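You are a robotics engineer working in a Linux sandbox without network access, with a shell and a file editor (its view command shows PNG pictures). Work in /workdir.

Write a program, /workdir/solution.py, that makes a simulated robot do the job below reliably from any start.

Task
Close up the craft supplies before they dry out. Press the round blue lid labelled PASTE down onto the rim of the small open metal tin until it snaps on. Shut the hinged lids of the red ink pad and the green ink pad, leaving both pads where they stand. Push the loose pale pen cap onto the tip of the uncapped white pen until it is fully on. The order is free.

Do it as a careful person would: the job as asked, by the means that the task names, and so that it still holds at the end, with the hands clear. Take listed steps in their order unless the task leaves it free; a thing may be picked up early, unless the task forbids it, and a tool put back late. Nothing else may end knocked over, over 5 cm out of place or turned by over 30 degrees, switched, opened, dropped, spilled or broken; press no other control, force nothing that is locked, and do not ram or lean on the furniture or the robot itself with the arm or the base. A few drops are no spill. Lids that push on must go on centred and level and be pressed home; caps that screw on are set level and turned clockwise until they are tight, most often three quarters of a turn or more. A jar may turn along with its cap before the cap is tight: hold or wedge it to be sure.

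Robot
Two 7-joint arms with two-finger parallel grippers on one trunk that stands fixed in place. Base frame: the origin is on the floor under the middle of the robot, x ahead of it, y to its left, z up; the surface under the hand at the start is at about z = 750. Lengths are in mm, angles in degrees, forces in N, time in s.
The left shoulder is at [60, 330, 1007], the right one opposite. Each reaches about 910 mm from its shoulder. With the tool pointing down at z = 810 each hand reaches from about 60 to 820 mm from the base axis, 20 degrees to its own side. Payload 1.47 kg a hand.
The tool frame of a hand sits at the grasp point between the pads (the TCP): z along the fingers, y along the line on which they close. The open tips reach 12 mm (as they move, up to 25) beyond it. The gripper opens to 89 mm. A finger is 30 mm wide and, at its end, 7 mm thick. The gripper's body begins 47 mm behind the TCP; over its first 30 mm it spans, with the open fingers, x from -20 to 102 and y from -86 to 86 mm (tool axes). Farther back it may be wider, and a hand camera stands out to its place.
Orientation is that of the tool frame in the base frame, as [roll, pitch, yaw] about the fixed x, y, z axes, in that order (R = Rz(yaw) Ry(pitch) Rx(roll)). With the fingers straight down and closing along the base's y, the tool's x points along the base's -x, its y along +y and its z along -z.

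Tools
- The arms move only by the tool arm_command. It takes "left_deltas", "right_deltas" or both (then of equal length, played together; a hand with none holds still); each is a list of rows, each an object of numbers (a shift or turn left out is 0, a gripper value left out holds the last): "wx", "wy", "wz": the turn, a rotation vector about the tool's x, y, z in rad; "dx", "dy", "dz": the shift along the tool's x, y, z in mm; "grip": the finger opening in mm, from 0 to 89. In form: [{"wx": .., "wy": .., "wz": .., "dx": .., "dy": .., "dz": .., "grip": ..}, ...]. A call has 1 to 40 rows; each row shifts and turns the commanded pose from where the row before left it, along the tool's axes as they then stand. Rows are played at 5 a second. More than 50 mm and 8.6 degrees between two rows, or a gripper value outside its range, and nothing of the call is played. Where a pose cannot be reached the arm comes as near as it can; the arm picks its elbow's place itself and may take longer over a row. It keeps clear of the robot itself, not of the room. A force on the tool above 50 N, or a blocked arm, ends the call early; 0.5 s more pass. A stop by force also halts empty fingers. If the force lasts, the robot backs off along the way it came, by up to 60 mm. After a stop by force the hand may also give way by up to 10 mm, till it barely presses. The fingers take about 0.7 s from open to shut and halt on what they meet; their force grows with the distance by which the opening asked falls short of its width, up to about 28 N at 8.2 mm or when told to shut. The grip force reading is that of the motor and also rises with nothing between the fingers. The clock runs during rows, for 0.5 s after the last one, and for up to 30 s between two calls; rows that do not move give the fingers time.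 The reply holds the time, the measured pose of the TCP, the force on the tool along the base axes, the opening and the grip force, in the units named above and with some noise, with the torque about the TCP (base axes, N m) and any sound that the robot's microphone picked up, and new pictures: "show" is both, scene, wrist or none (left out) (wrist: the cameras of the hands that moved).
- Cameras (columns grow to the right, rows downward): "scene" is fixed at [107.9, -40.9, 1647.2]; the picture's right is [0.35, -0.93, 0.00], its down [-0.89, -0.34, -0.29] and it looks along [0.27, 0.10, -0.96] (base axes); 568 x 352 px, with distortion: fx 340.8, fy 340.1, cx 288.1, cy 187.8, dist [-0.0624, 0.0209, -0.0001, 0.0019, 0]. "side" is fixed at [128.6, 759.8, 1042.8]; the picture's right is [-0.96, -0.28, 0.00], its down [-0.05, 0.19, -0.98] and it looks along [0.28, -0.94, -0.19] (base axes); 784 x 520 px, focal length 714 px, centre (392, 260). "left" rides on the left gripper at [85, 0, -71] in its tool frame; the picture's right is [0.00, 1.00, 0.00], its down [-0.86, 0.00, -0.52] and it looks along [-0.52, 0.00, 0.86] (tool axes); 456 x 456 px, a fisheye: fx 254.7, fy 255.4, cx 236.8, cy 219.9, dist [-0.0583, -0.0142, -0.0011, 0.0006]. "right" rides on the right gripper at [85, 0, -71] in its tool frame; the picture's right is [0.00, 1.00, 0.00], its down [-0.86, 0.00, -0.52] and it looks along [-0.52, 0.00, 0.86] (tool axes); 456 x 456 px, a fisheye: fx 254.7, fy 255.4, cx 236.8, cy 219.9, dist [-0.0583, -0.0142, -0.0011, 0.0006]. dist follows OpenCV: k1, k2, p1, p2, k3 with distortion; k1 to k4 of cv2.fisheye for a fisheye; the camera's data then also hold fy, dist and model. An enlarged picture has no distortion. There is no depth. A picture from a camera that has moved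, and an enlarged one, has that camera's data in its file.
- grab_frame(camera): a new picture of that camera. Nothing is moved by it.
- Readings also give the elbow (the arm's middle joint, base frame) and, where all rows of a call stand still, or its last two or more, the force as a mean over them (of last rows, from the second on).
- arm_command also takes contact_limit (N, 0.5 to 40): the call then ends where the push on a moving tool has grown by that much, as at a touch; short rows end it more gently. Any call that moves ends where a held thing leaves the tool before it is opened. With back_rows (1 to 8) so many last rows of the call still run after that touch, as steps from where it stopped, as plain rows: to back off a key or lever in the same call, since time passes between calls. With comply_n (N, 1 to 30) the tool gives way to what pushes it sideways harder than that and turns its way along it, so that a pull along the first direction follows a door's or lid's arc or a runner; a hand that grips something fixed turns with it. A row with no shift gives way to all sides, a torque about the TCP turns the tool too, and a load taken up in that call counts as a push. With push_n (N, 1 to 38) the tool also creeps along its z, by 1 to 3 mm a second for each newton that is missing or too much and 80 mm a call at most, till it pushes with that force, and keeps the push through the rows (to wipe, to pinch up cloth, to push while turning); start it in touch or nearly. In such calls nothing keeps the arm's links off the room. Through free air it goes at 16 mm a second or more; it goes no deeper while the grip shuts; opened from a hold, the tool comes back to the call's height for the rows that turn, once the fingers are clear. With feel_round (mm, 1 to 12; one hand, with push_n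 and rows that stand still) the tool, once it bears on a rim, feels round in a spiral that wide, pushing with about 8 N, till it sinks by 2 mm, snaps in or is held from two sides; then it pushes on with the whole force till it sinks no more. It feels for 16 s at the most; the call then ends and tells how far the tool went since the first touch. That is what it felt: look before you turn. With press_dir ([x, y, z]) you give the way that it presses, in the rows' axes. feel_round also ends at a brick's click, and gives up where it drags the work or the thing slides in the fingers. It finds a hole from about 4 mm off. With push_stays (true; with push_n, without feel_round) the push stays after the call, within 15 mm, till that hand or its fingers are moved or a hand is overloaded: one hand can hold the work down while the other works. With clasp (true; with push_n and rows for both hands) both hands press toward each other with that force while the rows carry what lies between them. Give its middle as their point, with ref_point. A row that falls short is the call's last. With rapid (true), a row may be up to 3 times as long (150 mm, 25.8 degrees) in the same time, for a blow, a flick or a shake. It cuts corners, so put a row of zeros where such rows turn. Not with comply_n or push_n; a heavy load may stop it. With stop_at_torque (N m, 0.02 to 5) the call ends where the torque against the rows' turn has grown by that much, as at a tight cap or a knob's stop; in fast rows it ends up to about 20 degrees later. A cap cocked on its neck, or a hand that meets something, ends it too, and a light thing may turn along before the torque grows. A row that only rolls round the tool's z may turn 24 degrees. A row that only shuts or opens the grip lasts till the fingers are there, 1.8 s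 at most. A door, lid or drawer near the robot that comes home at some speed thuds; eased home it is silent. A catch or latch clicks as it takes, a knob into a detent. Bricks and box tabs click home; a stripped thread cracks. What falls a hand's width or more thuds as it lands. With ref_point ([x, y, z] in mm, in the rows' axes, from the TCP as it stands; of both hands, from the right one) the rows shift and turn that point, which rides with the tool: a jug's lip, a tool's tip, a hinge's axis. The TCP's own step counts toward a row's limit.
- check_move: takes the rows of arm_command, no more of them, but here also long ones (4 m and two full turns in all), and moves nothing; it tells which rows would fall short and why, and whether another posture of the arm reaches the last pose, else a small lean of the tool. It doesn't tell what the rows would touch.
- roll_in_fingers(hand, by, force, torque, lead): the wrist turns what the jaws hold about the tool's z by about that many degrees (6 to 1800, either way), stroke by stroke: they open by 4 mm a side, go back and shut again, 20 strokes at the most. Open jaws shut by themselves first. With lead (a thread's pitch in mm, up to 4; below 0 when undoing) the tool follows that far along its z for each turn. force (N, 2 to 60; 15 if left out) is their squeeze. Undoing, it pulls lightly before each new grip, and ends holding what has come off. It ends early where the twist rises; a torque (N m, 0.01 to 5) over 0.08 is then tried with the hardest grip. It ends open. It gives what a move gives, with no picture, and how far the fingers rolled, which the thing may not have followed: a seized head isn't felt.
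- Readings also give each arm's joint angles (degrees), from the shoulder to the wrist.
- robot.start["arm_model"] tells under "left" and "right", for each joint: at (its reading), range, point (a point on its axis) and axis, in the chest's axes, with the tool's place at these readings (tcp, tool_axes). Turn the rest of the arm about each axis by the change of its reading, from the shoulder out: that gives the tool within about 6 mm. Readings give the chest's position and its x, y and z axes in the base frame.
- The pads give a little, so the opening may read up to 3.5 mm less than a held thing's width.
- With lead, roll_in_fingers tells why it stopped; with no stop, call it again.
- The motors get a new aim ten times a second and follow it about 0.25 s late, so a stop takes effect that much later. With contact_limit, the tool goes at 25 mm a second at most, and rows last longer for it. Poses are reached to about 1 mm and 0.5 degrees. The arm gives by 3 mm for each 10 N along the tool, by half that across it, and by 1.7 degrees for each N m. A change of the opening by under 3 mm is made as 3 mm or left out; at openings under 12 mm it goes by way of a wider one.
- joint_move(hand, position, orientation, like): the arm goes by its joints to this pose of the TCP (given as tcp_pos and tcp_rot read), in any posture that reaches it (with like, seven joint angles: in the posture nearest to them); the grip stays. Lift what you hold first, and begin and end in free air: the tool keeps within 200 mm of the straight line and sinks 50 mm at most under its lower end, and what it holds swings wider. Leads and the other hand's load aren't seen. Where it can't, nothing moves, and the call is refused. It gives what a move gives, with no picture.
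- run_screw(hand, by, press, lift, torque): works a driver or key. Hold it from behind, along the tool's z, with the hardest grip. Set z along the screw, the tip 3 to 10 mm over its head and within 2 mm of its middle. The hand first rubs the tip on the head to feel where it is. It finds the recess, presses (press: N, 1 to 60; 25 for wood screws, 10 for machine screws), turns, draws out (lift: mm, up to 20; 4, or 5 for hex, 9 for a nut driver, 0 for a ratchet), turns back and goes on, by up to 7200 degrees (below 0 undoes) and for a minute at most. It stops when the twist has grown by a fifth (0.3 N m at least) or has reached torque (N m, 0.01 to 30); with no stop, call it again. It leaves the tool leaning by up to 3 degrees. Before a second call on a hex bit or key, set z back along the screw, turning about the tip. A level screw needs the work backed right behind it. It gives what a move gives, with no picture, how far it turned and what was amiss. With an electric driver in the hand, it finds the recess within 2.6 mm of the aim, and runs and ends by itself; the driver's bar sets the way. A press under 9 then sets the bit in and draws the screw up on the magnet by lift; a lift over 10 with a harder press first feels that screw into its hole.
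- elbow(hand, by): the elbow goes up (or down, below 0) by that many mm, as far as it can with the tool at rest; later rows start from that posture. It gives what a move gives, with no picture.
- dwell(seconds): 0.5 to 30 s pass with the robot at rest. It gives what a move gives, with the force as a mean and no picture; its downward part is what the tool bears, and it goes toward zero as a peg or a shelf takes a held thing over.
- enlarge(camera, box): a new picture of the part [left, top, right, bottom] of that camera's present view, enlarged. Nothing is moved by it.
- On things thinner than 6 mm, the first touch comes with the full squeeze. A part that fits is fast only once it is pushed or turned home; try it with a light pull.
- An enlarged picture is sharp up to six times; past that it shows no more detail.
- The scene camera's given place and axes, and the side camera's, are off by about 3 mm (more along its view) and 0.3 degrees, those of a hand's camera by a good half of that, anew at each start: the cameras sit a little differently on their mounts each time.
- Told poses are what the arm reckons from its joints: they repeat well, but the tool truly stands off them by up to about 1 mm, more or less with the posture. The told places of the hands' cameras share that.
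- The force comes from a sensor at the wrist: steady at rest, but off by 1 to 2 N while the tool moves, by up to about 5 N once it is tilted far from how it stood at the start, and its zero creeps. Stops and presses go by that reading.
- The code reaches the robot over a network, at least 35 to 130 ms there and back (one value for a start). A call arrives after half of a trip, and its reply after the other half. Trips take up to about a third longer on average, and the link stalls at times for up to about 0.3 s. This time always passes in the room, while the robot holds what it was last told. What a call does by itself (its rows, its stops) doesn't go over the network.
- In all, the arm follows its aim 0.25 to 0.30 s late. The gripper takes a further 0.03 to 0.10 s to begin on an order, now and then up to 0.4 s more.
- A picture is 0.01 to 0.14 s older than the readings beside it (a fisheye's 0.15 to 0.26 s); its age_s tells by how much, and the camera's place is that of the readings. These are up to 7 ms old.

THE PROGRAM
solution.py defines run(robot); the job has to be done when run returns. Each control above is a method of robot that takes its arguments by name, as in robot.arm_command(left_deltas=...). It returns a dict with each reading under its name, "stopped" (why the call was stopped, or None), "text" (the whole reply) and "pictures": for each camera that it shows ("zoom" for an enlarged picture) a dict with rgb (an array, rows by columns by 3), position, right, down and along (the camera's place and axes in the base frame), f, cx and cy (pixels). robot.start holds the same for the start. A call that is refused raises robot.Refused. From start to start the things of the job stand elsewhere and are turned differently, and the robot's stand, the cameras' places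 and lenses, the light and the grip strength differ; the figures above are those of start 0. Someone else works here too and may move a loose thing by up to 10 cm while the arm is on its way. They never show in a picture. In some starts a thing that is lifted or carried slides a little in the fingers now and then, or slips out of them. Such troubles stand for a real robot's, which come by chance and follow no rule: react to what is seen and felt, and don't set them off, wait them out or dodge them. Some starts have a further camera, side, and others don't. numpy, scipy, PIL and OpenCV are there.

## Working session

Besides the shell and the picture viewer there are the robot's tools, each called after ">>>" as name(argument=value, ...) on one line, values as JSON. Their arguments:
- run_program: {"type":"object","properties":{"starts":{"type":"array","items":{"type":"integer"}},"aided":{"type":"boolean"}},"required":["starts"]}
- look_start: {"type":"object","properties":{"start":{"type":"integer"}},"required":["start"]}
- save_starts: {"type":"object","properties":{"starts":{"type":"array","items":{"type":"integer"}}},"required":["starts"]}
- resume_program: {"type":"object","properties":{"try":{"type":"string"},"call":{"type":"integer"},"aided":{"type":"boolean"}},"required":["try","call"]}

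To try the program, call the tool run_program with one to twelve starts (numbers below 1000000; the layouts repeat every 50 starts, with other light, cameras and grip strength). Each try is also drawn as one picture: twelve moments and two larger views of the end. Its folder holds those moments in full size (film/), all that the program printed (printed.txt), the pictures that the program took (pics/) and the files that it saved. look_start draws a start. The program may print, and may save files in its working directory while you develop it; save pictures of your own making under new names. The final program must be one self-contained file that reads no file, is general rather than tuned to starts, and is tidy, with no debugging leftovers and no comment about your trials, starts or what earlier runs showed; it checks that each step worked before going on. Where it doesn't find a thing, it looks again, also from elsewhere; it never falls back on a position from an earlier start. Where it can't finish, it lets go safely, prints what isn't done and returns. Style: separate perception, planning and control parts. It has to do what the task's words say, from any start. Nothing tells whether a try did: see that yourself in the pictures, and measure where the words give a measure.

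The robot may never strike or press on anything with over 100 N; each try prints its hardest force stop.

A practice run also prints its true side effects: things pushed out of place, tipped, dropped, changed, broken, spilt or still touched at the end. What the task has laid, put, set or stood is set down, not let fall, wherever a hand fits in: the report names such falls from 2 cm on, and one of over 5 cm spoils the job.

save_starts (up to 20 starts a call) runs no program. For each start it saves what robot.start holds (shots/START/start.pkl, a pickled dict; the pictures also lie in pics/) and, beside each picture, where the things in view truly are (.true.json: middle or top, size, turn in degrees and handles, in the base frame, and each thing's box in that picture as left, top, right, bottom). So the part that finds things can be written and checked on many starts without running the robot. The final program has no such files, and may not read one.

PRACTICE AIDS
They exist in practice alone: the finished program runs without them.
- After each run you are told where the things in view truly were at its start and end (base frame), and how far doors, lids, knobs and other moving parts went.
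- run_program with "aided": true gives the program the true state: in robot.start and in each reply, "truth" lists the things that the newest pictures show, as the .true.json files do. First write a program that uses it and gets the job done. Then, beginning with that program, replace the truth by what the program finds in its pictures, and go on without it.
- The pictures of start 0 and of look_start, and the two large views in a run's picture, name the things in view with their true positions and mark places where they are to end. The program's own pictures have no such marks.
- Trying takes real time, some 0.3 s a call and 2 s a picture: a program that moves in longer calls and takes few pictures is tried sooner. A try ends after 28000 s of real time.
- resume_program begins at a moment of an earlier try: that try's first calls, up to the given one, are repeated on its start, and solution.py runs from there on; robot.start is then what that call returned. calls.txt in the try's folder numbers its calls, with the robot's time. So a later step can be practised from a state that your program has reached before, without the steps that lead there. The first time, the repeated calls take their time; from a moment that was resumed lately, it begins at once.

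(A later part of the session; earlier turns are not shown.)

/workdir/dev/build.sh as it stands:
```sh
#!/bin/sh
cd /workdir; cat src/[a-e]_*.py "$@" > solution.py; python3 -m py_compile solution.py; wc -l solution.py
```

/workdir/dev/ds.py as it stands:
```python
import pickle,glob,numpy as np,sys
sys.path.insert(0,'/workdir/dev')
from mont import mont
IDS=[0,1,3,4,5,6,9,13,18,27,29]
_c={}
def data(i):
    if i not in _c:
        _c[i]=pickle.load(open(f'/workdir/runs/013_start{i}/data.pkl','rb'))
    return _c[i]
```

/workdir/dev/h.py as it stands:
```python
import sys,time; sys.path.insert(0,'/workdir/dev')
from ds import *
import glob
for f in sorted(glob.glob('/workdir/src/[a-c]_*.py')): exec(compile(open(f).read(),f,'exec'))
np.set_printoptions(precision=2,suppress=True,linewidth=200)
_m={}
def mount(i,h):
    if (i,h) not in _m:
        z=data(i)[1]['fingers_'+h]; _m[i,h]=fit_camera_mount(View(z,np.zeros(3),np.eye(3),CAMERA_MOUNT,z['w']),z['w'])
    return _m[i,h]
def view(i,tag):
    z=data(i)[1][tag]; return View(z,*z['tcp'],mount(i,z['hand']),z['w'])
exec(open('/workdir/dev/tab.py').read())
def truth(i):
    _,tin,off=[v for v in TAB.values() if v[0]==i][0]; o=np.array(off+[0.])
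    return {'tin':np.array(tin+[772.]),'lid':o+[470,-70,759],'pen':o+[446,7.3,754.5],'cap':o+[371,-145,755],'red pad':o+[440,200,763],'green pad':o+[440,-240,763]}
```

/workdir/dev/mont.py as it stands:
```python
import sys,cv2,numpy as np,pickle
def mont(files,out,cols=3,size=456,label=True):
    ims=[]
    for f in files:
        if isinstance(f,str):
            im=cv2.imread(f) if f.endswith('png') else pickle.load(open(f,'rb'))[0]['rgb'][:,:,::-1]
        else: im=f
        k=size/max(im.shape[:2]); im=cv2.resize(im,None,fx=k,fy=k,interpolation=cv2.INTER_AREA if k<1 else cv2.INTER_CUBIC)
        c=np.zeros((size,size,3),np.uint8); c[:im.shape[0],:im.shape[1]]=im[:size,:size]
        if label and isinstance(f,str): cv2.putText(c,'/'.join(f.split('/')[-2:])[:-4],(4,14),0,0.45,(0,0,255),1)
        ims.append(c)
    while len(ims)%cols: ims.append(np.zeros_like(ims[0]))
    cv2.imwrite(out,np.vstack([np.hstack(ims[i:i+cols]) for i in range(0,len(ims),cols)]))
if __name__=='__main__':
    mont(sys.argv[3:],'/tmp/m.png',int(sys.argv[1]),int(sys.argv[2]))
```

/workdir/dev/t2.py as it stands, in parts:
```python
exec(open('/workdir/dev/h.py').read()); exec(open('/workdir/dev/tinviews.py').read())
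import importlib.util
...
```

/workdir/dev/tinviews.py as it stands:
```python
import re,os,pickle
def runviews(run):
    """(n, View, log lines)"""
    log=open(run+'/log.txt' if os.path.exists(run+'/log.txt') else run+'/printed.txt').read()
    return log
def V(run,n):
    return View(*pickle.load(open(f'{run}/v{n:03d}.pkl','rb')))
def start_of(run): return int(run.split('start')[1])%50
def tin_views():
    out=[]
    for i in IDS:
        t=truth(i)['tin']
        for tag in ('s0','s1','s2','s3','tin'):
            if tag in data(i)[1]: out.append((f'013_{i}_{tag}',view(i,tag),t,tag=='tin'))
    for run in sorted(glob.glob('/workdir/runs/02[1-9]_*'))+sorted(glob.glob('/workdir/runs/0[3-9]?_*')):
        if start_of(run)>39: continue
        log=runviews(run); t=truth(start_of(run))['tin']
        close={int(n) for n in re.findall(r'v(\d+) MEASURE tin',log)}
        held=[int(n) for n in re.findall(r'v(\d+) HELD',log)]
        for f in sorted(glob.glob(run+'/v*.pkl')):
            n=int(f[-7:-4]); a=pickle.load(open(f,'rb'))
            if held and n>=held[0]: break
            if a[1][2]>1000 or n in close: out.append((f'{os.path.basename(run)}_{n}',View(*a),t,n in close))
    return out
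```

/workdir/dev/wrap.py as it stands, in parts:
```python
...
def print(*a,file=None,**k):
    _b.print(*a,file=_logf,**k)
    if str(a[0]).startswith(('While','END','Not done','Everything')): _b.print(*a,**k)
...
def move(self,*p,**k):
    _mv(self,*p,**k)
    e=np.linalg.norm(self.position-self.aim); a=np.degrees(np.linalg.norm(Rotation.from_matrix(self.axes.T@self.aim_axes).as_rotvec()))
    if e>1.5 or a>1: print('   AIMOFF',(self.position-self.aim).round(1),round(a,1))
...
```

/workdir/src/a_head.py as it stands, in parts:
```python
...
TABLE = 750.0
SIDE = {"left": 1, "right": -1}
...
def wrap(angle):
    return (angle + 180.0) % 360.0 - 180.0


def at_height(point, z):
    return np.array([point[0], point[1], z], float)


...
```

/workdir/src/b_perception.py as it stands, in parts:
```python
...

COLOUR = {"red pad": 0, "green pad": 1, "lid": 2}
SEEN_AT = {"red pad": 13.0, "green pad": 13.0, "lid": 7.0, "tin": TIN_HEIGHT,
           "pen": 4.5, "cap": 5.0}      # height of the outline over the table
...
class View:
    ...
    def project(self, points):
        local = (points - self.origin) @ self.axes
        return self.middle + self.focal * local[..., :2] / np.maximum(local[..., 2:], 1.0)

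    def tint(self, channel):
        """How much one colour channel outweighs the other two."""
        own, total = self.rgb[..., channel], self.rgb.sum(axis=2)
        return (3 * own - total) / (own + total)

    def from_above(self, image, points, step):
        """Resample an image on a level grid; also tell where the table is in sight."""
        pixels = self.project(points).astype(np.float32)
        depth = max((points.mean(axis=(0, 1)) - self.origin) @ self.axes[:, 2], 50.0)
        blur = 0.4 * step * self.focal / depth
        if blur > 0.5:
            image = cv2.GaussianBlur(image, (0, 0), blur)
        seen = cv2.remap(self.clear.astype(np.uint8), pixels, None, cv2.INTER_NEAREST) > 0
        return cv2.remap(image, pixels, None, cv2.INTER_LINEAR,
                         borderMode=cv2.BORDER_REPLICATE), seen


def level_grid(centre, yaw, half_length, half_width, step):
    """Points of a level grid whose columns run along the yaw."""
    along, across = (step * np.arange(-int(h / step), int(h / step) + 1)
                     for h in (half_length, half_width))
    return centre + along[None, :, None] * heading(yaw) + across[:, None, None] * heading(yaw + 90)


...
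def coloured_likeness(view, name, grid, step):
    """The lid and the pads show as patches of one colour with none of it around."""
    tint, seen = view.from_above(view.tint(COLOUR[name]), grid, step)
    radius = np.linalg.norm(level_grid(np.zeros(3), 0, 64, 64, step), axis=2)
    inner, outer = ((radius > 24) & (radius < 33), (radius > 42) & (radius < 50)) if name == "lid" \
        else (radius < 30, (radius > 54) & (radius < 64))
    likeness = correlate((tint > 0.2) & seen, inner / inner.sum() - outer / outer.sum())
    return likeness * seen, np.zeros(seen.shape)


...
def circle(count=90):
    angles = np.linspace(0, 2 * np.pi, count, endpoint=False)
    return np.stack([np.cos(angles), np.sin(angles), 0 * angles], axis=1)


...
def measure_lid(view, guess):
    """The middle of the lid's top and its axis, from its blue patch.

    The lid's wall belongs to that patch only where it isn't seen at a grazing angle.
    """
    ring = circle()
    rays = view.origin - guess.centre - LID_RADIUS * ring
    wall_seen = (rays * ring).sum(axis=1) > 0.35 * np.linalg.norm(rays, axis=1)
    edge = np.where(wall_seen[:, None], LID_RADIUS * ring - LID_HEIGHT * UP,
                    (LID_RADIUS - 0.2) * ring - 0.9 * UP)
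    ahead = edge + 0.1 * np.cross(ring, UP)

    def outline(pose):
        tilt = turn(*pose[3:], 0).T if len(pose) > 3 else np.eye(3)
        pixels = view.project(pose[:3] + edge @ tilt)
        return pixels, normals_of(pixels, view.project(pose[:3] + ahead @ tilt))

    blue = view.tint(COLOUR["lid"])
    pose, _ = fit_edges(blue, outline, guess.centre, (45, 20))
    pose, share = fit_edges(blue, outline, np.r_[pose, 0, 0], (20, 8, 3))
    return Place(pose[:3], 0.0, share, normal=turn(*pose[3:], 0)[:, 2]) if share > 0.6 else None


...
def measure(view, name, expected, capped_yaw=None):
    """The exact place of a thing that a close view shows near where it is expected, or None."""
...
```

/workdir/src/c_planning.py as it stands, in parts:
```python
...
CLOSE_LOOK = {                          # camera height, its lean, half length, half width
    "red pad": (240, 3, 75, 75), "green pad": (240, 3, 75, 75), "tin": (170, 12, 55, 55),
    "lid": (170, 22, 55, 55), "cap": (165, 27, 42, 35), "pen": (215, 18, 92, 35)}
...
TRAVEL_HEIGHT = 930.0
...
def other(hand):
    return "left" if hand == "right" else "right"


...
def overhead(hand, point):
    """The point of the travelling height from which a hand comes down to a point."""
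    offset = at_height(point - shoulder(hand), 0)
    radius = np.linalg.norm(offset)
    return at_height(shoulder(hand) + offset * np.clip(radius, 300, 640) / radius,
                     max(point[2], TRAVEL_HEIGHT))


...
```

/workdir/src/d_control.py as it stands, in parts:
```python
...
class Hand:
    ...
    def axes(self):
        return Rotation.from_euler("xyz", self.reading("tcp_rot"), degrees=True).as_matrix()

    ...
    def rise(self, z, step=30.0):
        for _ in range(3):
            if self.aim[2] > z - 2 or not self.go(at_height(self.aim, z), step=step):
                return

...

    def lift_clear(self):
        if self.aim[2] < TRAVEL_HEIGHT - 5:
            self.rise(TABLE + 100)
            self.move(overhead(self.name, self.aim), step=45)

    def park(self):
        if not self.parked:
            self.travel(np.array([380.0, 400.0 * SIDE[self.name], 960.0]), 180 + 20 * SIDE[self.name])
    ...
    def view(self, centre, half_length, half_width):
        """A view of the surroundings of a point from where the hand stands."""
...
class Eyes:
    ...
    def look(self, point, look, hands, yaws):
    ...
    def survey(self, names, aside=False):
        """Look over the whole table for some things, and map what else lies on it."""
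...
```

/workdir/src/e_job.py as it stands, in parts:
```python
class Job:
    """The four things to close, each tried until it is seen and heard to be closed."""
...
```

```bash
cd /workdir; python3 - <<'E'
s=open('src/b_perception.py').read()
s=s.replace('''COLOUR = {"red pad": 0, "green pad": 1, "lid": 2}
''','''COLOUR = {"red pad": 0, "green pad": 1, "lid": 2}       # the strongest channel
HUE = {"red pad": 355, "green pad": 145, "lid": 212}
''')
a=s.index('    def tint(self'); b=s.index('    def from_above')
s=s[:a]+'''    def tint(self, name):
        """How much a thing's colour channel outweighs the other two, where the hue is its own."""
        own, total = self.rgb[..., COLOUR[name]], self.rgb.sum(axis=2)
        off_hue = np.abs(wrap(cv2.cvtColor(self.rgb, cv2.COLOR_RGB2HSV)[..., 0] - HUE[name]))
        return (3 * own - total) / (own + total) * np.clip((45 - off_hue) / 15, 0, 1)

'''+s[b:]
s=s.replace('view.tint(COLOUR[name])','view.tint(name)').replace('view.tint(COLOUR["lid"])','view.tint("lid")')
open('src/b_perception.py','w').write(s)
E
cat > dev/t3.py <<'E'
exec(open('/workdir/dev/h.py').read()); exec(open('/workdir/dev/tinviews.py').read())
views=[(n,v,int(n.split('_')[1].replace('start',''))%50) for n,v,t,c in tin_views() if not c]
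shut=[]
for run in sorted(glob.glob('runs/02[12]*')):
    log=runviews(run)
    for n,name,e,r in re.findall(r'v(\d+) MEASURE (\w+ pad|lid) (\[.*?\]) -> (.*)',log):
        v=V(run,int(n)); shut.append((run+n+name,v,start_of(run)))
        if run.endswith('t5') and int(n)>100: continue
        e=np.array(eval(e)); p=measure(v,name,e); px=v.project(p.centre+(26 if name=='lid' else 12)*circle(24)).astype(int)
        hue=np.median(wrap(cv2.cvtColor(v.rgb,cv2.COLOR_RGB2HSV)[px[:,1],px[:,0],0]-HUE[name]))
        print(run[5:],n,name,p.centre.round(1),round(p.yaw,1),round(p.score,2),round(p.opening),np.degrees(p.normal[:2]).round(1),'hue',round(hue),'| old',r.split('T[')[0])
for name in COLOUR:
  res=[]
  for n,v,i in views+[s for s in shut if s[0].endswith(name) and name!='lid']:
    T=truth(i); t=T[name]
    ray=v.axes[:,2]; c=v.origin+ray*(t[2]-v.origin[2])/ray[2]
    grid=level_grid(c,0,270,270,1.5)
    px=v.project(t+40*circle(12)); inview=(px>0).all() and (px<455).all() and v.clear[px[:,1].astype(int),px[:,0].astype(int)].all()
    if n.startswith('022_start13') and int(n.split('_')[-1])>50 and name=='lid': continue
    d=np.linalg.norm(grid-t,axis=2)
    reach=(grid[...,0]<780)&(np.abs(grid[...,1])<440)
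    L=coloured_likeness(v,name,grid,1.5)[0]
    a=L[d<15].max() if inview and (d<8).any() else np.nan
    M=np.where((d>60)&reach,L,-1); o=[a,M.max()]
    res.append(o)
    if inview and o[0]<0.5: print(name,'%-18s'%n,np.round(o,2),v.project(t))
  res=np.array(res); print(name,np.nanmin(res[:,::2],0),np.nanmean(res[:,::2],0),res[:,1::2].max(0))
E
time python3 dev/t3.py | cut -c1-150
```

```text
021_start0 019 green pad [ 390.4 -190.   763. ] 0.0 0.91 95 [0. 0.] hue -2 | old [390.4, -190.0, 763.0] y0.0 s0.91 o95 ov0 n[0.0, 0.0]  
021_start0 038 green pad [ 388.5 -190.4  763. ] -0.4 0.74 0 [0. 0.] hue -1 | old [388.5, -190.4, 763.0] y-0.4 s0.74 o0 ov0 n[0.0, 0.0]  
021_start0 040 red pad [390.5 250.1 763. ] 0.0 0.91 95 [0. 0.] hue 0 | old [390.4, 250.0, 763.0] y0.0 s0.91 o95 ov0 n[0.0, 0.0]  
021_start0 057 red pad [389. 250. 763.] 0.6 0.82 0 [0. 0.] hue 0 | old [388.8, 249.9, 763.0] y0.6 s0.81 o2 ov0 n[0.0, 0.0]  
021_start0 066 lid [419.9 -20.4 758.9] 0.0 1.0 0 [0.5 0.1] hue 1 | old [419.9, -20.4, 758.9] y0.0 s1.00 o0 ov0 n[0.5, 0.0]  
021_start0 089 lid [603.4 -16.9 776. ] 0.0 1.0 0 [0.6 0.1] hue 1 | old [603.5, -16.9, 776.0] y0.0 s1.00 o0 ov0 n[0.6, 0.1]  
021_start0 112 lid [603.  -17.2 774.6] 0.0 1.0 0 [0.6 0.1] hue 1 | old [603.0, -17.2, 774.7] y0.0 s1.00 o0 ov0 n[0.6, 0.1]  
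021_start1 020 green pad [ 440.5 -239.5  763. ] 0.0 0.9 95 [0. 0.] hue -4 | old [440.5, -239.5, 763.0] y0.0 s0.90 o95 ov0 n[0.0, 0.0]  
021_start1 038 green pad [ 438.5 -241.1  763. ] 0.0 0.75 0 [0. 0.] hue -3 | old [438.5, -241.0, 763.0] y-180.0 s0.75 o1 ov0 n[0.0, 0.0]  
021_start1 041 red pad [441. 199. 763.] 0.4 0.91 95 [0. 0.] hue 1 | old [441.0, 199.0, 763.0] y0.4 s0.91 o95 ov0 n[0.0, 0.0]  
021_start1 058 red pad [437.5 199.6 763. ] 0.4 0.82 3 [0. 0.] hue 1 | old [437.5, 199.6, 763.0] y0.4 s0.82 o3 ov0 n[0.0, 0.0]  
021_start1 067 lid [470.3 -70.1 759.4] 0.0 1.0 0 [ 0.4 -0. ] hue 1 | old [470.3, -70.1, 759.4] y0.0 s1.00 o0 ov0 n[0.3, -0.0]  
021_start1 092 lid [350.7 188.5 776.4] 0.0 1.0 0 [ 0.5 -0. ] hue 3 | old [350.7, 188.5, 776.4] y0.0 s1.00 o0 ov0 n[0.6, 0.0]  
021_start1 111 lid [349.9 188.7 775.4] 0.0 1.0 0 [0.5 0. ] hue 4 | old [350.0, 188.7, 775.4] y0.0 s1.00 o0 ov0 n[0.5, 0.0]  
022_start10 020 green pad [ 440.4 -240.   763. ] 0.0 0.86 95 [0. 0.] hue -2 | old [440.5, -239.9, 763.0] y0.0 s0.86 o95 ov0 n[0.0, 0.0]  
022_start10 037 green pad [ 440. -240.  763.] -180.0 0.77 1 [0. 0.] hue -4 | old [440.0, -239.8, 763.0] y0.4 s0.77 o0 ov0 n[0.0, 0.0]  
022_start10 040 red pad [440.4 198.9 763. ] -0.4 0.92 95 [0. 0.] hue 0 | old [440.3, 198.5, 763.0] y0.0 s0.91 o95 ov0 n[0.0, 0.0]  
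022_start10 059 red pad [438.  199.9 763. ] 179.6 0.81 1 [0. 0.] hue 1 | old [438.3, 200.0, 763.0] y179.6 s0.81 o3 ov0 n[0.0, 0.0]  
022_start10 065 lid [470.2 -69.7 759. ] 0.0 1.0 0 [ 0.5 -0. ] hue 2 | old [470.2, -69.7, 759.0] y0.0 s1.00 o0 ov0 n[0.5, -0.1]  
022_start10 088 lid [596.4 -26.4 776. ] 0.0 1.0 0 [ 0.6 -0. ] hue 1 | old [596.4, -26.4, 776.0] y0.0 s1.00 o0 ov0 n[0.5, -0.0]  
022_start10 111 lid [595.4 -27.  775.2] 0.0 1.0 0 [ 0.5 -0. ] hue 1 | old [595.4, -27.0, 775.2] y0.0 s1.00 o0 ov0 n[0.5, -0.0]  
022_start13 020 green pad [ 390.5 -289.5  763. ] 0.0 0.9 95 [0. 0.] hue -4 | old [390.4, -289.6, 763.0] y0.2 s0.90 o95 ov0 n[0.0, 0.0]  
022_start13 037 green pad [ 390.  -289.4  763. ] 0.4 0.73 0 [0. 0.] hue -4 | old [390.0, -289.1, 763.0] y0.4 s0.74 o0 ov0 n[0.0, 0.0]  
022_start13 039 red pad [389.5 150.5 763. ] 1.0 0.91 95 [0. 0.] hue 1 | old [389.5, 151.0, 763.0] y0.0 s0.92 o95 ov0 n[0.0, 0.0]  
022_start13 057 red pad [388. 150. 763.] -180.0 0.8 6 [0. 0.] hue 1 | old [387.5, 150.0, 763.0] y-180.0 s0.81 o3 ov0 n[0.0, 0.0]  
022_start13 060 lid [ 419.8 -119.6  758.4] 0.0 1.0 0 [ 0.4 -0.1] hue 1 | old [419.8, -119.6, 758.4] y0.0 s1.00 o0 ov0 n[0.4, -0.2]  
022_start13 157 lid [ 481.3 -216.9  758.5] 0.0 1.0 0 [ 0.8 -0.3] hue 2 | old [481.3, -216.9, 758.5] y0.0 s1.00 o0 ov0 n[0.8, -0.3]  
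022_start13 185 lid [268.7   5.2 776. ] 0.0 1.0 0 [ 0.8 -0.2] hue 3 | old [268.7, 5.2, 776.0] y0.0 s0.97 o0 ov0 n[0.7, -0.2]  
022_start13 200 lid [268.8   5.6 774.9] 0.0 1.0 0 [ 0.7 -0.1] hue 4 | old [268.8, 5.6, 774.9] y0.0 s0.99 o0 ov0 n[0.7, -0.1]  
022_start18 020 green pad [ 439.9 -290.4  763. ] 0.0 0.88 95 [0. 0.] hue -3 | old [439.9, -290.1, 763.0] y0.0 s0.88 o95 ov0 n[0.0, 0.0]  
022_start18 038 green pad [ 438.5 -290.   763. ] 1.0 0.74 0 [0. 0.] hue -3 | old [438.0, -289.5, 763.0] y0.4 s0.75 o0 ov0 n[0.0, 0.0]  
022_start18 041 red pad [440.  149.5 763. ] -0.4 0.92 95 [0. 0.] hue 1 | old [440.3, 149.5, 763.0] y0.0 s0.92 o95 ov0 n[0.0, 0.0]  
022_start18 058 red pad [439. 150. 763.] 0.0 0.82 0 [0. 0.] hue 1 | old [438.7, 150.0, 763.0] y-0.4 s0.81 o2 ov0 n[0.0, 0.0]  
022_start18 065 lid [ 469.5 -119.9  758.8] 0.0 1.0 0 [ 0.3 -0.2] hue 1 | old [469.5, -119.9, 758.8] y0.0 s1.00 o0 ov0 n[0.3, -0.2]  
022_start18 093 lid [451.4 237.8 776. ] 0.0 1.0 0 [ 0.  -0.3] hue 0 | old [451.4, 237.8, 776.1] y0.0 s1.00 o0 ov0 n[-0.0, -0.3]  
022_start18 110 lid [450.6 237.8 775. ] 0.0 1.0 0 [-0.  -0.3] hue 1 | old [450.6, 237.8, 775.0] y0.0 s1.00 o0 ov0 n[-0.0, -0.2]  
022_start25 020 green pad [ 489.4 -239.5  763. ] 0.0 0.89 95 [0. 0.] hue -3 | old [489.4, -239.5, 763.0] y0.0 s0.89 o95 ov0 n[0.0, 0.0]  
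022_start25 036 green pad [ 488.6 -239.6  763. ] 0.0 0.75 0 [0. 0.] hue -2 | old [488.5, -239.5, 763.0] y0.0 s0.75 o0 ov0 n[0.0, 0.0]  
022_start25 039 red pad [491.6 200.6 763. ] 0.0 0.92 94 [0. 0.] hue 0 | old [491.3, 200.6, 763.0] y0.0 s0.91 o95 ov0 n[0.0, 0.0]  
022_start25 056 red pad [489.4 200.5 763. ] -180.0 0.82 1 [0. 0.] hue 1 | old [489.3, 200.5, 763.0] y-180.0 s0.82 o0 ov0 n[0.0, 0.0]  
022_start25 063 lid [520.4 -69.8 758.9] 0.0 1.0 0 [0.2 0. ] hue 1 | old [520.4, -69.8, 759.0] y0.0 s1.00 o0 ov0 n[0.2, 0.0]  
022_start25 086 lid [711.3  57.6 776.1] 0.0 1.0 0 [0.5 0.1] hue 0 | old [711.3, 57.6, 776.1] y0.0 s1.00 o0 ov0 n[0.4, 0.2]  
022_start25 109 lid [710.4  57.7 775. ] 0.0 1.0 0 [ 0.3 -0.1] hue 1 | old [710.5, 57.7, 775.0] y0.0 s1.00 o0 ov0 n[0.3, -0.1]  
022_start27 020 green pad [ 390. -240.  763.] 0.0 0.89 95 [0. 0.] hue -3 | old [389.5, -239.9, 763.0] y-0.6 s0.90 o95 ov0 n[0.0, 0.0]  
022_start27 038 green pad [ 388.9 -240.1  763. ] -0.6 0.75 0 [0. 0.] hue -4 | old [388.6, -239.9, 763.0] y0.0 s0.75 o0 ov0 n[0.0, 0.0]  
022_start27 040 red pad [390.  199.5 763. ] -0.4 0.91 95 [0. 0.] hue 0 | old [390.0, 199.5, 763.0] y-0.4 s0.91 o95 ov0 n[0.0, 0.0]  
022_start27 059 red pad [389.1 198.5 763. ] 179.6 0.81 0 [0. 0.] hue 0 | old [389.5, 198.6, 763.0] y179.2 s0.81 o1 ov0 n[0.0, 0.0]  
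022_start27 064 lid [418.9 -71.2 757.6] 0.0 1.0 0 [0.6 0.2] hue 1 | old [418.9, -71.2, 757.6] y0.0 s1.00 o0 ov0 n[0.6, 0.1]  
022_start27 087 lid [540.9 -33.8 774.5] 0.0 1.0 0 [1.  0.1] hue 1 | old [540.9, -33.8, 774.6] y0.0 s1.00 o0 ov0 n[0.9, 0.1]  
022_start27 108 lid [539.7 -34.3 773.5] 0.0 1.0 0 [0.9 0.1] hue 1 | old [539.7, -34.3, 773.5] y0.0 s1.00 o0 ov0 n[0.9, 0.1]  
022_start5 020 green pad [ 390.  -240.5  763. ] 0.0 0.93 95 [0. 0.] hue -4 | old [390.0, -240.6, 763.0] y0.0 s0.93 o95 ov0 n[0.0, 0.0]  
022_start5 038 green pad [ 390.4 -239.5  763. ] -180.0 0.76 0 [0. 0.] hue -6 | old [390.4, -239.5, 763.0] y0.0 s0.76 o0 ov0 n[0.0, 0.0]  
022_start5 040 red pad [392.5 200.1 763. ] -0.4 0.91 95 [0. 0.] hue 1 | old [392.5, 200.0, 763.0] y-0.4 s0.92 o95 ov0 n[0.0, 0.0]  
022_start5 058 red pad [391.5 201.4 763. ] -180.0 0.81 3 [0. 0.] hue 1 | old [390.9, 201.1, 763.0] y0.0 s0.81 o3 ov0 n[0.0, 0.0]  
022_start5 065 lid [421.  -70.4 759.1] 0.0 1.0 0 [ 0.3 -0. ] hue 1 | old [421.0, -70.4, 759.1] y0.0 s1.00 o0 ov0 n[0.3, -0.0]  
022_start5 091 lid [270.9  47.4 759.3] 0.0 1.0 0 [ 0.6 -0.2] hue 3 | old [270.9, 47.4, 759.2] y0.0 s1.00 o0 ov0 n[0.7, -0.2]  
red pad [0.69] [0.89] [0.26]
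green pad 021_start1_7       [0.42 0.16] [220.36 428.5 ]
green pad 022_start10_7      [0.45 0.13] [219.79 427.95]
green pad 022_start18_7      [0.45 0.18] [263.07 429.21]
green pad 022_start25_7      [0.38 0.03] [218.58 391.87]
green pad [0.38] [0.79] [0.21]
lid 013_1_s1           [0.14 0.  ] [289.06 217.81]
lid 013_5_s0           [0.21 0.04] [274.04 331.8 ]
lid 013_6_s2           [0.49 0.03] [ 73.21 360.84]
lid 013_13_s2          [0.5 0. ] [ 62.06 331.26]
lid 013_18_s2          [0.5  0.07] [ 73.68 359.85]
lid 013_27_s0          [0.33 0.04] [274.26 329.94]
lid 013_29_s2          [0.5  0.03] [ 74.74 360.28]
lid 022_start18_7      [0.3  0.06] [115.87 406.1 ]
lid [0.14] [0.77] [0.09]
real	0m52.141s
user	0m50.214s
sys	0m2.808s
```

```bash
cd /workdir; sed -i 's/likeness = correlate((tint > 0.2) \& seen/likeness = correlate((tint > 0.11) \& seen/' src/b_perception.py; sed -i 's/^for run in sorted(glob.glob(.runs\/02\[12\]\*.)):/for run in []:/' dev/t3.py; cat >> dev/t3.py <<'E'
ims=[]
for i,tag in ((1,'s1'),(5,'s0'),(27,'s0')):
    v=view(i,tag); t=truth(i)['lid']; px=v.project(t+28*circle(12)).astype(int); print(v.tint('lid')[px[:,1],px[:,0]]); ims.append(data(i)[1][tag]['rgb'][...,::-1].copy())
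mont(ims,'/tmp/m.png',3,400)
E
python3 dev/t3.py | cut -c1-150
```

```text
red pad [0.69] [0.92] [0.45]
green pad [0.71] [0.86] [0.27]
lid 013_1_s1           [0.22 0.05] [289.06 217.81]
lid [0.22] [0.93] [0.16]
[0.26 0.26 0.27 0.27 0.26 0.25 0.25 0.24 0.24 0.25 0.25 0.26]
[0.15 0.13 0.12 0.14 0.16 0.21 0.23 0.21 0.22 0.22 0.19 0.15]
[0.18 0.16 0.19 0.16 0.18 0.23 0.24 0.23 0.22 0.22 0.2  0.19]
```

View /tmp/m.png

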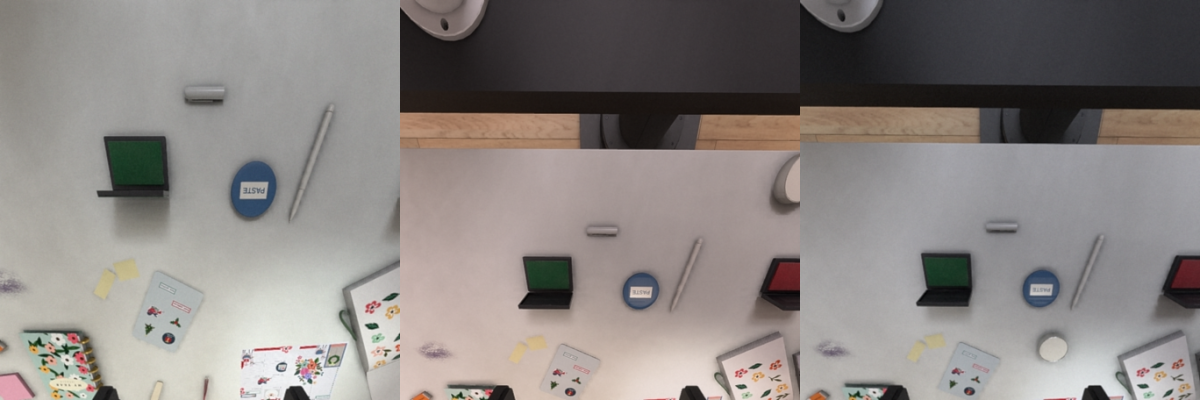

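```bash
cd /workdir; python3 - <<'E'
s=open('src/d_control.py').read()
s=s.replace('''    def lift_clear(self):
        if self.aim[2] < TRAVEL_HEIGHT - 5:
            self.rise(TABLE + 100)
            self.move(overhead(self.name, self.aim), step=45)
''','''    def lift_clear(self):
        """Rise to the travelling height, and away from the other hand if that is near."""
        if self.aim[2] < TRAVEL_HEIGHT - 5:
            self.rise(TABLE + 100)
            apart = at_height(self.aim - self.rig.readings[f"{other(self.name)}_tcp_pos"], 0)
            self.move(overhead(self.name, self.aim + apart * max(0, 220 / np.linalg.norm(apart) - 1)), step=45)
''')
open('src/d_control.py','w').write(s)
E
cat > dev/e30.py <<'E'

def _run(robot):
    job=Job(robot); E=job.eyes
    E.survey(list(SEEN_AT))
    o=E.places['lid'].centre-np.array([470,-70,757.]); o=np.round(o/50)*50
    for name,pts in (('cap',[(571,210),(767,328),(465,-230),(623,-167),(585,-285),(690,140),(660,-190),(446,40),(700,60)]),('pen',[(590,180),(661,330),(690,130),(640,-230)])):
        for p in pts:
            c=at_height(o+(*p,0),TABLE+SEEN_AT[name])
            try: v=E.look(c,CLOSE_LOOK[name],SIDE,range(-180,180,30))
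            except Setback as e: print(e); continue
            if v: measure(v,name,c)
    c=at_height(o+(371,-145,0),755)
    for hand,yaw in (('right',90),('right',-90),('right',0),('right',180),('right',-45),('left',-90)):
        v=E.look(c,CLOSE_LOOK['cap'],[hand],[yaw]); print('yaw',yaw); measure(v,'cap',c)
E
dev/build.sh dev/wrap.py dev/e30.py
```

```text
1487 solution.py
```

>>> run_program(starts=[63,56])

```text
start 63: the program ran to its end; ended at 159 s after 98 calls; force stops 0; side effects: none; picture: runs/023_start63/film.png
truly, at the start (base frame, mm): paste tin middle [269.0, 2.0, 761.0], turned 146.0 degrees; lid of the red ink pad middle [429.0, 150.0, 789.0], turned to 95.0 degrees (shut 0.0, open 125.0); lid of the green ink pad middle [429.0, -290.0, 789.0], turned to 95.0 degrees (shut 0.0, open 125.0); white pen middle [396.0, -42.0, 754.0], turned -102.0 degrees; leaf sticker middle [580.0, 151.0, 771.0], its own corners [[573.0, 165.0, 771.0], [573.0, 147.0, 770.0], [587.0, 137.0, 771.0], [586.0, 154.0, 771.0]], 100% lying open; orange flower sticker middle [577.0, 194.0, 771.0], its own corners [[564.0, 202.0, 771.0], [562.0, 189.0, 771.0], [588.0, 186.0, 771.0], [586.0, 204.0, 771.0]], 100% lying open; pink flower sticker middle [599.0, 125.0, 771.0], its own corners [[591.0, 138.0, 771.0], [587.0, 118.0, 770.0], [607.0, 113.0, 771.0], [610.0, 133.0, 771.0]], 100% lying open; red ink pad middle [390.0, 150.0, 756.0], turned -90.0 degrees; amber flower sticker middle [608.0, 167.0, 771.0], its own corners [[598.0, 179.0, 771.0], [596.0, 158.0, 771.0], [622.0, 161.0, 772.0], [619.0, 176.0, 772.0]], 100% lying open; olive sprig sticker middle [613.0, 209.0, 772.0], its own corners [[605.0, 223.0, 772.0], [603.0, 194.0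, 772.0], [620.0, 198.0, 772.0], [624.0, 223.0, 772.0]], 100% lying open; leaf sticker middle [638.0, 140.0, 772.0], its own corners [[632.0, 149.0, 772.0], [631.0, 126.0, 771.0], [643.0, 132.0, 772.0], [644.0, 154.0, 772.0]], 100% lying open; flower sticker book middle [634.0, 184.0, 761.0], turned -59.0 degrees; green elastic of the sticker book middle [641.0, 102.0, 755.0], its own corners [[615.0, 93.0, 751.0], [618.0, 80.0, 751.0], [634.0, 88.0, 752.0], [678.0, 133.0, 759.0]], 61% lying open; mint flower sticker middle [664.0, 162.0, 772.0], its own corners [[658.0, 174.0, 772.0], [656.0, 151.0, 772.0], [674.0, 153.0, 772.0], [673.0, 171.0, 773.0]], 100% lying open; amber flower sticker middle [640.0, 236.0, 773.0], its own corners [[630.0, 246.0, 773.0], [630.0, 226.0, 772.0], [650.0, 226.0, 773.0], [655.0, 240.0, 773.0]], 100% lying open; leaf sticker middle [658.0, 206.0, 773.0], its own corners [[646.0, 215.0, 773.0], [649.0, 203.0, 773.0], [670.0, 196.0, 773.0], [668.0, 210.0, 773.0]], 100% lying open
truly, at the end (base frame, mm): paste tin middle [269.0, 2.0, 761.0], turned 146.0 degrees; lid of the red ink pad middle [429.0, 150.0, 789.0], turned to 95.0 degrees (shut 0.0, open 125.0); lid of the green ink pad middle [429.0, -290.0, 789.0], turned to 95.0 degrees (shut 0.0, open 125.0); white pen middle [396.0, -42.0, 754.0], turned -102.0 degrees; white pen cap middle [321.0, -195.0, 755.0], turned -180.0 degrees; green ink pad middle [390.0, -290.0, 756.0], turned -90.0 degrees; paste tin lid middle [420.0, -120.0, 754.0], turned -90.0 degrees; scrap of backing paper middle [535.0, -335.0, 751.0], its own corners [[515.0, -319.0, 752.0], [524.0, -358.0, 752.0], [555.0, -351.0, 751.0], [546.0, -312.0, 751.0]], 100% lying open; buy gifts sticker middle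 [567.0, -262.0, 753.0], its own corners [[566.0, -250.0, 753.0], [555.0, -279.0, 753.0], [568.0, -275.0, 753.0], [580.0, -245.0, 753.0]], 100% lying open; scrap of backing paper middle [560.0, -380.0, 751.0], its own corners [[544.0, -355.0, 752.0], [531.0, -373.0, 752.0], [576.0, -405.0, 753.0], [589.0, -387.0, 753.0]], 100% lying open; bake cookies sticker middle [604.0, -238.0, 753.0], its own corners [[604.0, -224.0, 753.0], [590.0, -259.0, 753.0], [604.0, -253.0, 753.0], [618.0, -218.0, 753.0]], 100% lying open; robin sticker middle [615.0, -291.0, 753.0], its own corners [[603.0, -281.0, 753.0], [604.0, -308.0, 753.0], [625.0, -305.0, 753.0], [625.0, -277.0, 753.0]], 100% lying open; sticker palette board middle [624.0, -271.0, 751.0], turned -117.0 degrees; holly sticker middle [636.0, -250.0, 753.0], its own corners [[627.0, -243.0, 753.0], [631.0, -266.0, 753.0], [640.0, -264.0, 753.0], [646.0, -237.0, 753.0]], 100% lying open; fir tree sticker middle [654.0, -310.0, 753.0], its own corners [[640.0, -297.0, 753.0], [639.0, -316.0, 753.0], [666.0, -323.0, 753.0], [666.0, -306.0, 753.0]], 100% lying open; red ink pad middle [390.0, 150.0, 756.0], turned -90.0 degrees
truly, parts that move: lid of the red ink pad turns from 0 (shut) to 125 (open) degrees: 95 at the start, 95 to 95 on the way, 95 at the end; lid of the green ink pad turns from 0 (shut) to 125 (open) degrees: 95 at the start, 95 to 95 on the way, 95 at the end; cover of the dark sticker book turns from 0 (shut) to 183 (open) degrees: -0 at the start, -0 to -0 on the way, -0 at the end
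END real 172s calls 98

start 56: the program ran to its end; ended at 150 s after 94 calls; force stops 0; side effects: none; picture: runs/023_start56/film.png
truly, at the start (base frame, mm): paste tin middle [679.0, -83.0, 761.0], turned 141.0 degrees; lid of the red ink pad middle [479.0, 150.0, 789.0], turned to 95.0 degrees (shut 0.0, open 125.0); lid of the green ink pad middle [478.0, -290.0, 789.0], turned to 95.0 degrees (shut 0.0, open 125.0); white pen middle [446.0, -43.0, 754.0], turned -102.0 degrees; red ink pad middle [440.0, 150.0, 756.0], turned -90.0 degrees; green ink pad middle [440.0, -290.0, 756.0], turned -90.0 degrees; leaf sticker middle [630.0, 151.0, 771.0], its own corners [[623.0, 164.0, 771.0], [623.0, 147.0, 770.0], [637.0, 137.0, 771.0], [636.0, 154.0, 771.0]], 100% lying open; pink flower sticker middle [649.0, 125.0, 771.0], its own corners [[641.0, 138.0, 771.0], [637.0, 118.0, 770.0], [657.0, 113.0, 771.0], [660.0, 133.0, 771.0]], 100% lying open; orange flower sticker middle [627.0, 194.0, 771.0], its own corners [[614.0, 202.0, 771.0], [612.0, 189.0, 771.0], [638.0, 185.0, 771.0], [636.0, 204.0, 771.0]], 100% lying open; white pen cap middle [371.0, -195.0, 755.0], turned -180.0 degrees; amber flower sticker middle [658.0, 167.0, 771.0], its own corners [[648.0, 179.0, 771.0], [646.0, 158.0, 771.0], [672.0, 161.0, 772.0], [669.0, 176.0, 772.0]], 100% lying open; paste tin lid middle [470.0, -120.0, 754.0], turned -90.0 degrees; leaf sticker middle [688.0, 140.0, 772.0], its own corners [[682.0, 149.0, 772.0], [681.0, 126.0, 771.0], [693.0, 132.0, 772.0], [694.0, 153.0, 772.0]], 100% lying open; scrap of backing paper middle [585.0, -335.0, 751.0], its own corners [[565.0, -319.0, 752.0], [573.0, -358.0, 752.0], [605.0, -351.0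, 751.0], [596.0, -312.0, 751.0]], 100% lying open; green elastic of the sticker book middle [691.0, 102.0, 755.0], its own corners [[665.0, 92.0, 751.0], [669.0, 80.0, 751.0], [684.0, 88.0, 752.0], [728.0, 133.0, 759.0]], 61% lying open; buy gifts sticker middle [617.0, -263.0, 753.0], its own corners [[616.0, -250.0, 753.0], [605.0, -279.0, 753.0], [618.0, -275.0, 753.0], [630.0, -246.0, 753.0]], 100% lying open
truly, at the end (base frame, mm): paste tin middle [679.0, -83.0, 761.0], turned 141.0 degrees; lid of the red ink pad middle [479.0, 150.0, 789.0], turned to 95.0 degrees (shut 0.0, open 125.0); lid of the green ink pad middle [478.0, -290.0, 789.0], turned to 95.0 degrees (shut 0.0, open 125.0); white pen middle [446.0, -43.0, 754.0], turned -102.0 degrees; white pen cap middle [371.0, -195.0, 755.0], turned -180.0 degrees; green ink pad middle [440.0, -290.0, 756.0], turned -90.0 degrees; paste tin lid middle [470.0, -120.0, 754.0], turned -90.0 degrees; buy gifts sticker middle [617.0, -263.0, 753.0], its own corners [[616.0, -250.0, 753.0], [605.0, -279.0, 753.0], [618.0, -275.0, 753.0], [630.0, -246.0, 753.0]], 100% lying open; scrap of backing paper middle [585.0, -335.0, 751.0], its own corners [[565.0, -319.0, 752.0], [573.0, -358.0, 752.0], [605.0, -351.0, 751.0], [596.0, -312.0, 751.0]], 100% lying open; bake cookies sticker middle [654.0, -239.0, 753.0], its own corners [[654.0, -224.0, 753.0], [640.0, -259.0, 753.0], [654.0, -253.0, 753.0], [668.0, -218.0, 753.0]], 100% lying open; scrap of backing paper middle [610.0, -380.0, 751.0], its own corners [[594.0, -355.0, 752.0], [581.0, -373.0, 752.0], [626.0, -405.0, 753.0], [638.0, -387.0, 753.0]], 100% lying open; robin sticker middle [665.0, -291.0, 753.0], its own corners [[653.0, -281.0, 753.0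], [654.0, -308.0, 753.0], [674.0, -305.0, 753.0], [675.0, -277.0, 753.0]], 100% lying open; sticker palette board middle [674.0, -271.0, 751.0], turned -117.0 degrees; holly sticker middle [686.0, -250.0, 753.0], its own corners [[677.0, -243.0, 753.0], [681.0, -267.0, 753.0], [690.0, -265.0, 753.0], [696.0, -237.0, 753.0]], 100% lying open; fir tree sticker middle [703.0, -311.0, 753.0], its own corners [[690.0, -297.0, 753.0], [689.0, -316.0, 753.0], [716.0, -323.0, 753.0], [716.0, -306.0, 753.0]], 100% lying open; red ink pad middle [440.0, 150.0, 756.0], turned -90.0 degrees
truly, parts that move: lid of the red ink pad turns from 0 (shut) to 125 (open) degrees: 95 at the start, 95 to 95 on the way, 95 at the end; lid of the green ink pad turns from 0 (shut) to 125 (open) degrees: 95 at the start, 95 to 95 on the way, 95 at the end; cover of the dark sticker book turns from 0 (shut) to 183 (open) degrees: -0 at the start, -0 to -0 on the way, -0 at the end
END real 161s calls 94
```

```bash
cd /workdir; grep -h "MEASURE\|LEADS\|^yaw\|didn" runs/023*/log.txt | cut -c1-150
```

```text
   LEADS red pad [([440.0, 142.0], 0.92), ([242.0, -141.0], 0.42), ([452.0, 182.0], 0.38)]
   LEADS green pad [([441.0, -298.0], 0.88), ([450.0, -258.0], 0.37)]
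   LEADS lid [([471.0, -121.0], 1.0)]
   LEADS tin [([680.0, -84.0], 0.61)]
   LEADS pen [([440.0, -42.0], 0.76), ([396.0, -33.0], 0.58), ([482.0, -51.0], 0.52)]
   LEADS cap [([370.0, -196.0], 0.53), ([768.0, 278.0], 0.43), ([627.0, 259.0], 0.37)]
   v020 MEASURE cap [571.0, 160.0, 755.0] -> None 
   v024 MEASURE cap [767.0, 278.0, 755.0] -> None 
   v029 MEASURE cap [465.0, -280.0, 755.0] -> None 
   v033 MEASURE cap [623.0, -217.0, 755.0] -> None 
   v037 MEASURE cap [585.0, -335.0, 755.0] -> None 
   v042 MEASURE cap [690.0, 90.0, 755.0] -> None 
   v047 MEASURE cap [660.0, -240.0, 755.0] -> None 
   v051 MEASURE cap [446.0, -10.0, 755.0] -> [440.1, -41.7, 755.0] y169.0 s0.58 o0 ov0 n[0.0, 0.0] 
   v056 MEASURE pen [590.0, 130.0, 754.0] -> None 
   v060 MEASURE pen [661.0, 280.0, 754.0] -> [650.5, 274.3, 754.5] y-146.8 s0.63 o0 ov0 n[0.0, 0.0] 
   v064 MEASURE pen [690.0, 80.0, 754.0] -> None 
   v069 MEASURE pen [640.0, -280.0, 754.0] -> None 
yaw 90
   v073 MEASURE cap [371.0, -195.0, 755.0] -> [370.5, -195.5, 755.0] y90.0 s0.69 o0 ov0 n[0.0, 0.0] 
yaw -90
   v077 MEASURE cap [371.0, -195.0, 755.0] -> [370.5, -196.5, 755.0] y90.0 s0.73 o0 ov0 n[0.0, 0.0] 
yaw 0
   v081 MEASURE cap [371.0, -195.0, 755.0] -> [371.5, -194.5, 755.0] y90.0 s0.74 o0 ov0 n[0.0, 0.0] 
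yaw 180
   v085 MEASURE cap [371.0, -195.0, 755.0] -> None 
yaw -45
   v089 MEASURE cap [371.0, -195.0, 755.0] -> [371.5, -195.8, 755.0] y90.0 s0.60 o0 ov0 n[0.0, 0.0] 
yaw -90
   v094 MEASURE cap [371.0, -195.0, 755.0] -> [370.2, -196.0, 755.0] y90.0 s0.71 o0 ov0 n[0.0, 0.0] 
   LEADS red pad [([392.0, 145.0], 0.93), ([412.0, 182.0], 0.37)]
   LEADS green pad [([387.0, -296.0], 0.9), ([387.0, -256.0], 0.35)]
   LEADS lid [([417.0, -120.0], 1.0)]
   LEADS tin [([267.0, 2.0], 0.69)]
   LEADS pen [([392.0, -42.0], 0.75), ([434.0, -51.0], 0.5), ([646.0, 302.0], 0.47)]
   LEADS cap [([316.0, -194.0], 0.44), ([718.0, 277.0], 0.41), ([756.0, 214.0], 0.4)]
   v020 MEASURE cap [521.0, 160.0, 755.0] -> None 
   v024 MEASURE cap [717.0, 278.0, 755.0] -> None 
   v029 MEASURE cap [415.0, -280.0, 755.0] -> [426.0, -289.5, 755.0] y-90.0 s0.68 o0 ov0 n[0.0, 0.0] 
   v033 MEASURE cap [573.0, -217.0, 755.0] -> None 
   v037 MEASURE cap [535.0, -335.0, 755.0] -> None 
   v042 MEASURE cap [640.0, 90.0, 755.0] -> None 
   v047 MEASURE cap [610.0, -240.0, 755.0] -> None 
   v051 MEASURE cap [396.0, -10.0, 755.0] -> [385.2, -40.0, 755.0] y168.0 s0.59 o0 ov0 n[0.0, 0.0] 
   v056 MEASURE cap [650.0, 10.0, 755.0] -> None 
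   v060 MEASURE pen [540.0, 130.0, 754.0] -> None 
   v064 MEASURE pen [611.0, 280.0, 754.0] -> None 
   v068 MEASURE pen [640.0, 80.0, 754.0] -> None 
   v073 MEASURE pen [590.0, -280.0, 754.0] -> None 
yaw 90
   v077 MEASURE cap [321.0, -195.0, 755.0] -> [320.2, -195.5, 755.0] y90.0 s0.70 o0 ov0 n[0.0, 0.0] 
yaw -90
   v081 MEASURE cap [321.0, -195.0, 755.0] -> [320.5, -196.0, 755.0] y90.0 s0.72 o0 ov0 n[0.0, 0.0] 
yaw 0
   v085 MEASURE cap [321.0, -195.0, 755.0] -> [321.5, -193.8, 755.0] y90.0 s0.75 o0 ov0 n[0.0, 0.0] 
yaw 180
   v089 MEASURE cap [321.0, -195.0, 755.0] -> None 
yaw -45
   v093 MEASURE cap [321.0, -195.0, 755.0] -> [321.5, -195.5, 755.0] y90.0 s0.58 o0 ov0 n[0.0, 0.0] 
yaw -90
   v098 MEASURE cap [321.0, -195.0, 755.0] -> [319.8, -196.0, 755.0] y90.0 s0.71 o0 ov0 n[0.0, 0.0] 
```

```bash
cd /workdir; A=runs/023_start56; B=runs/023_start63; python3 dev/mont.py 4 330 $A/v051.pkl $A/v060.pkl $B/v029.pkl $A/v073.pkl $A/v077.pkl $A/v081.pkl $A/v085.pkl $A/v089.pkl && echo ok
```

```text
ok
```

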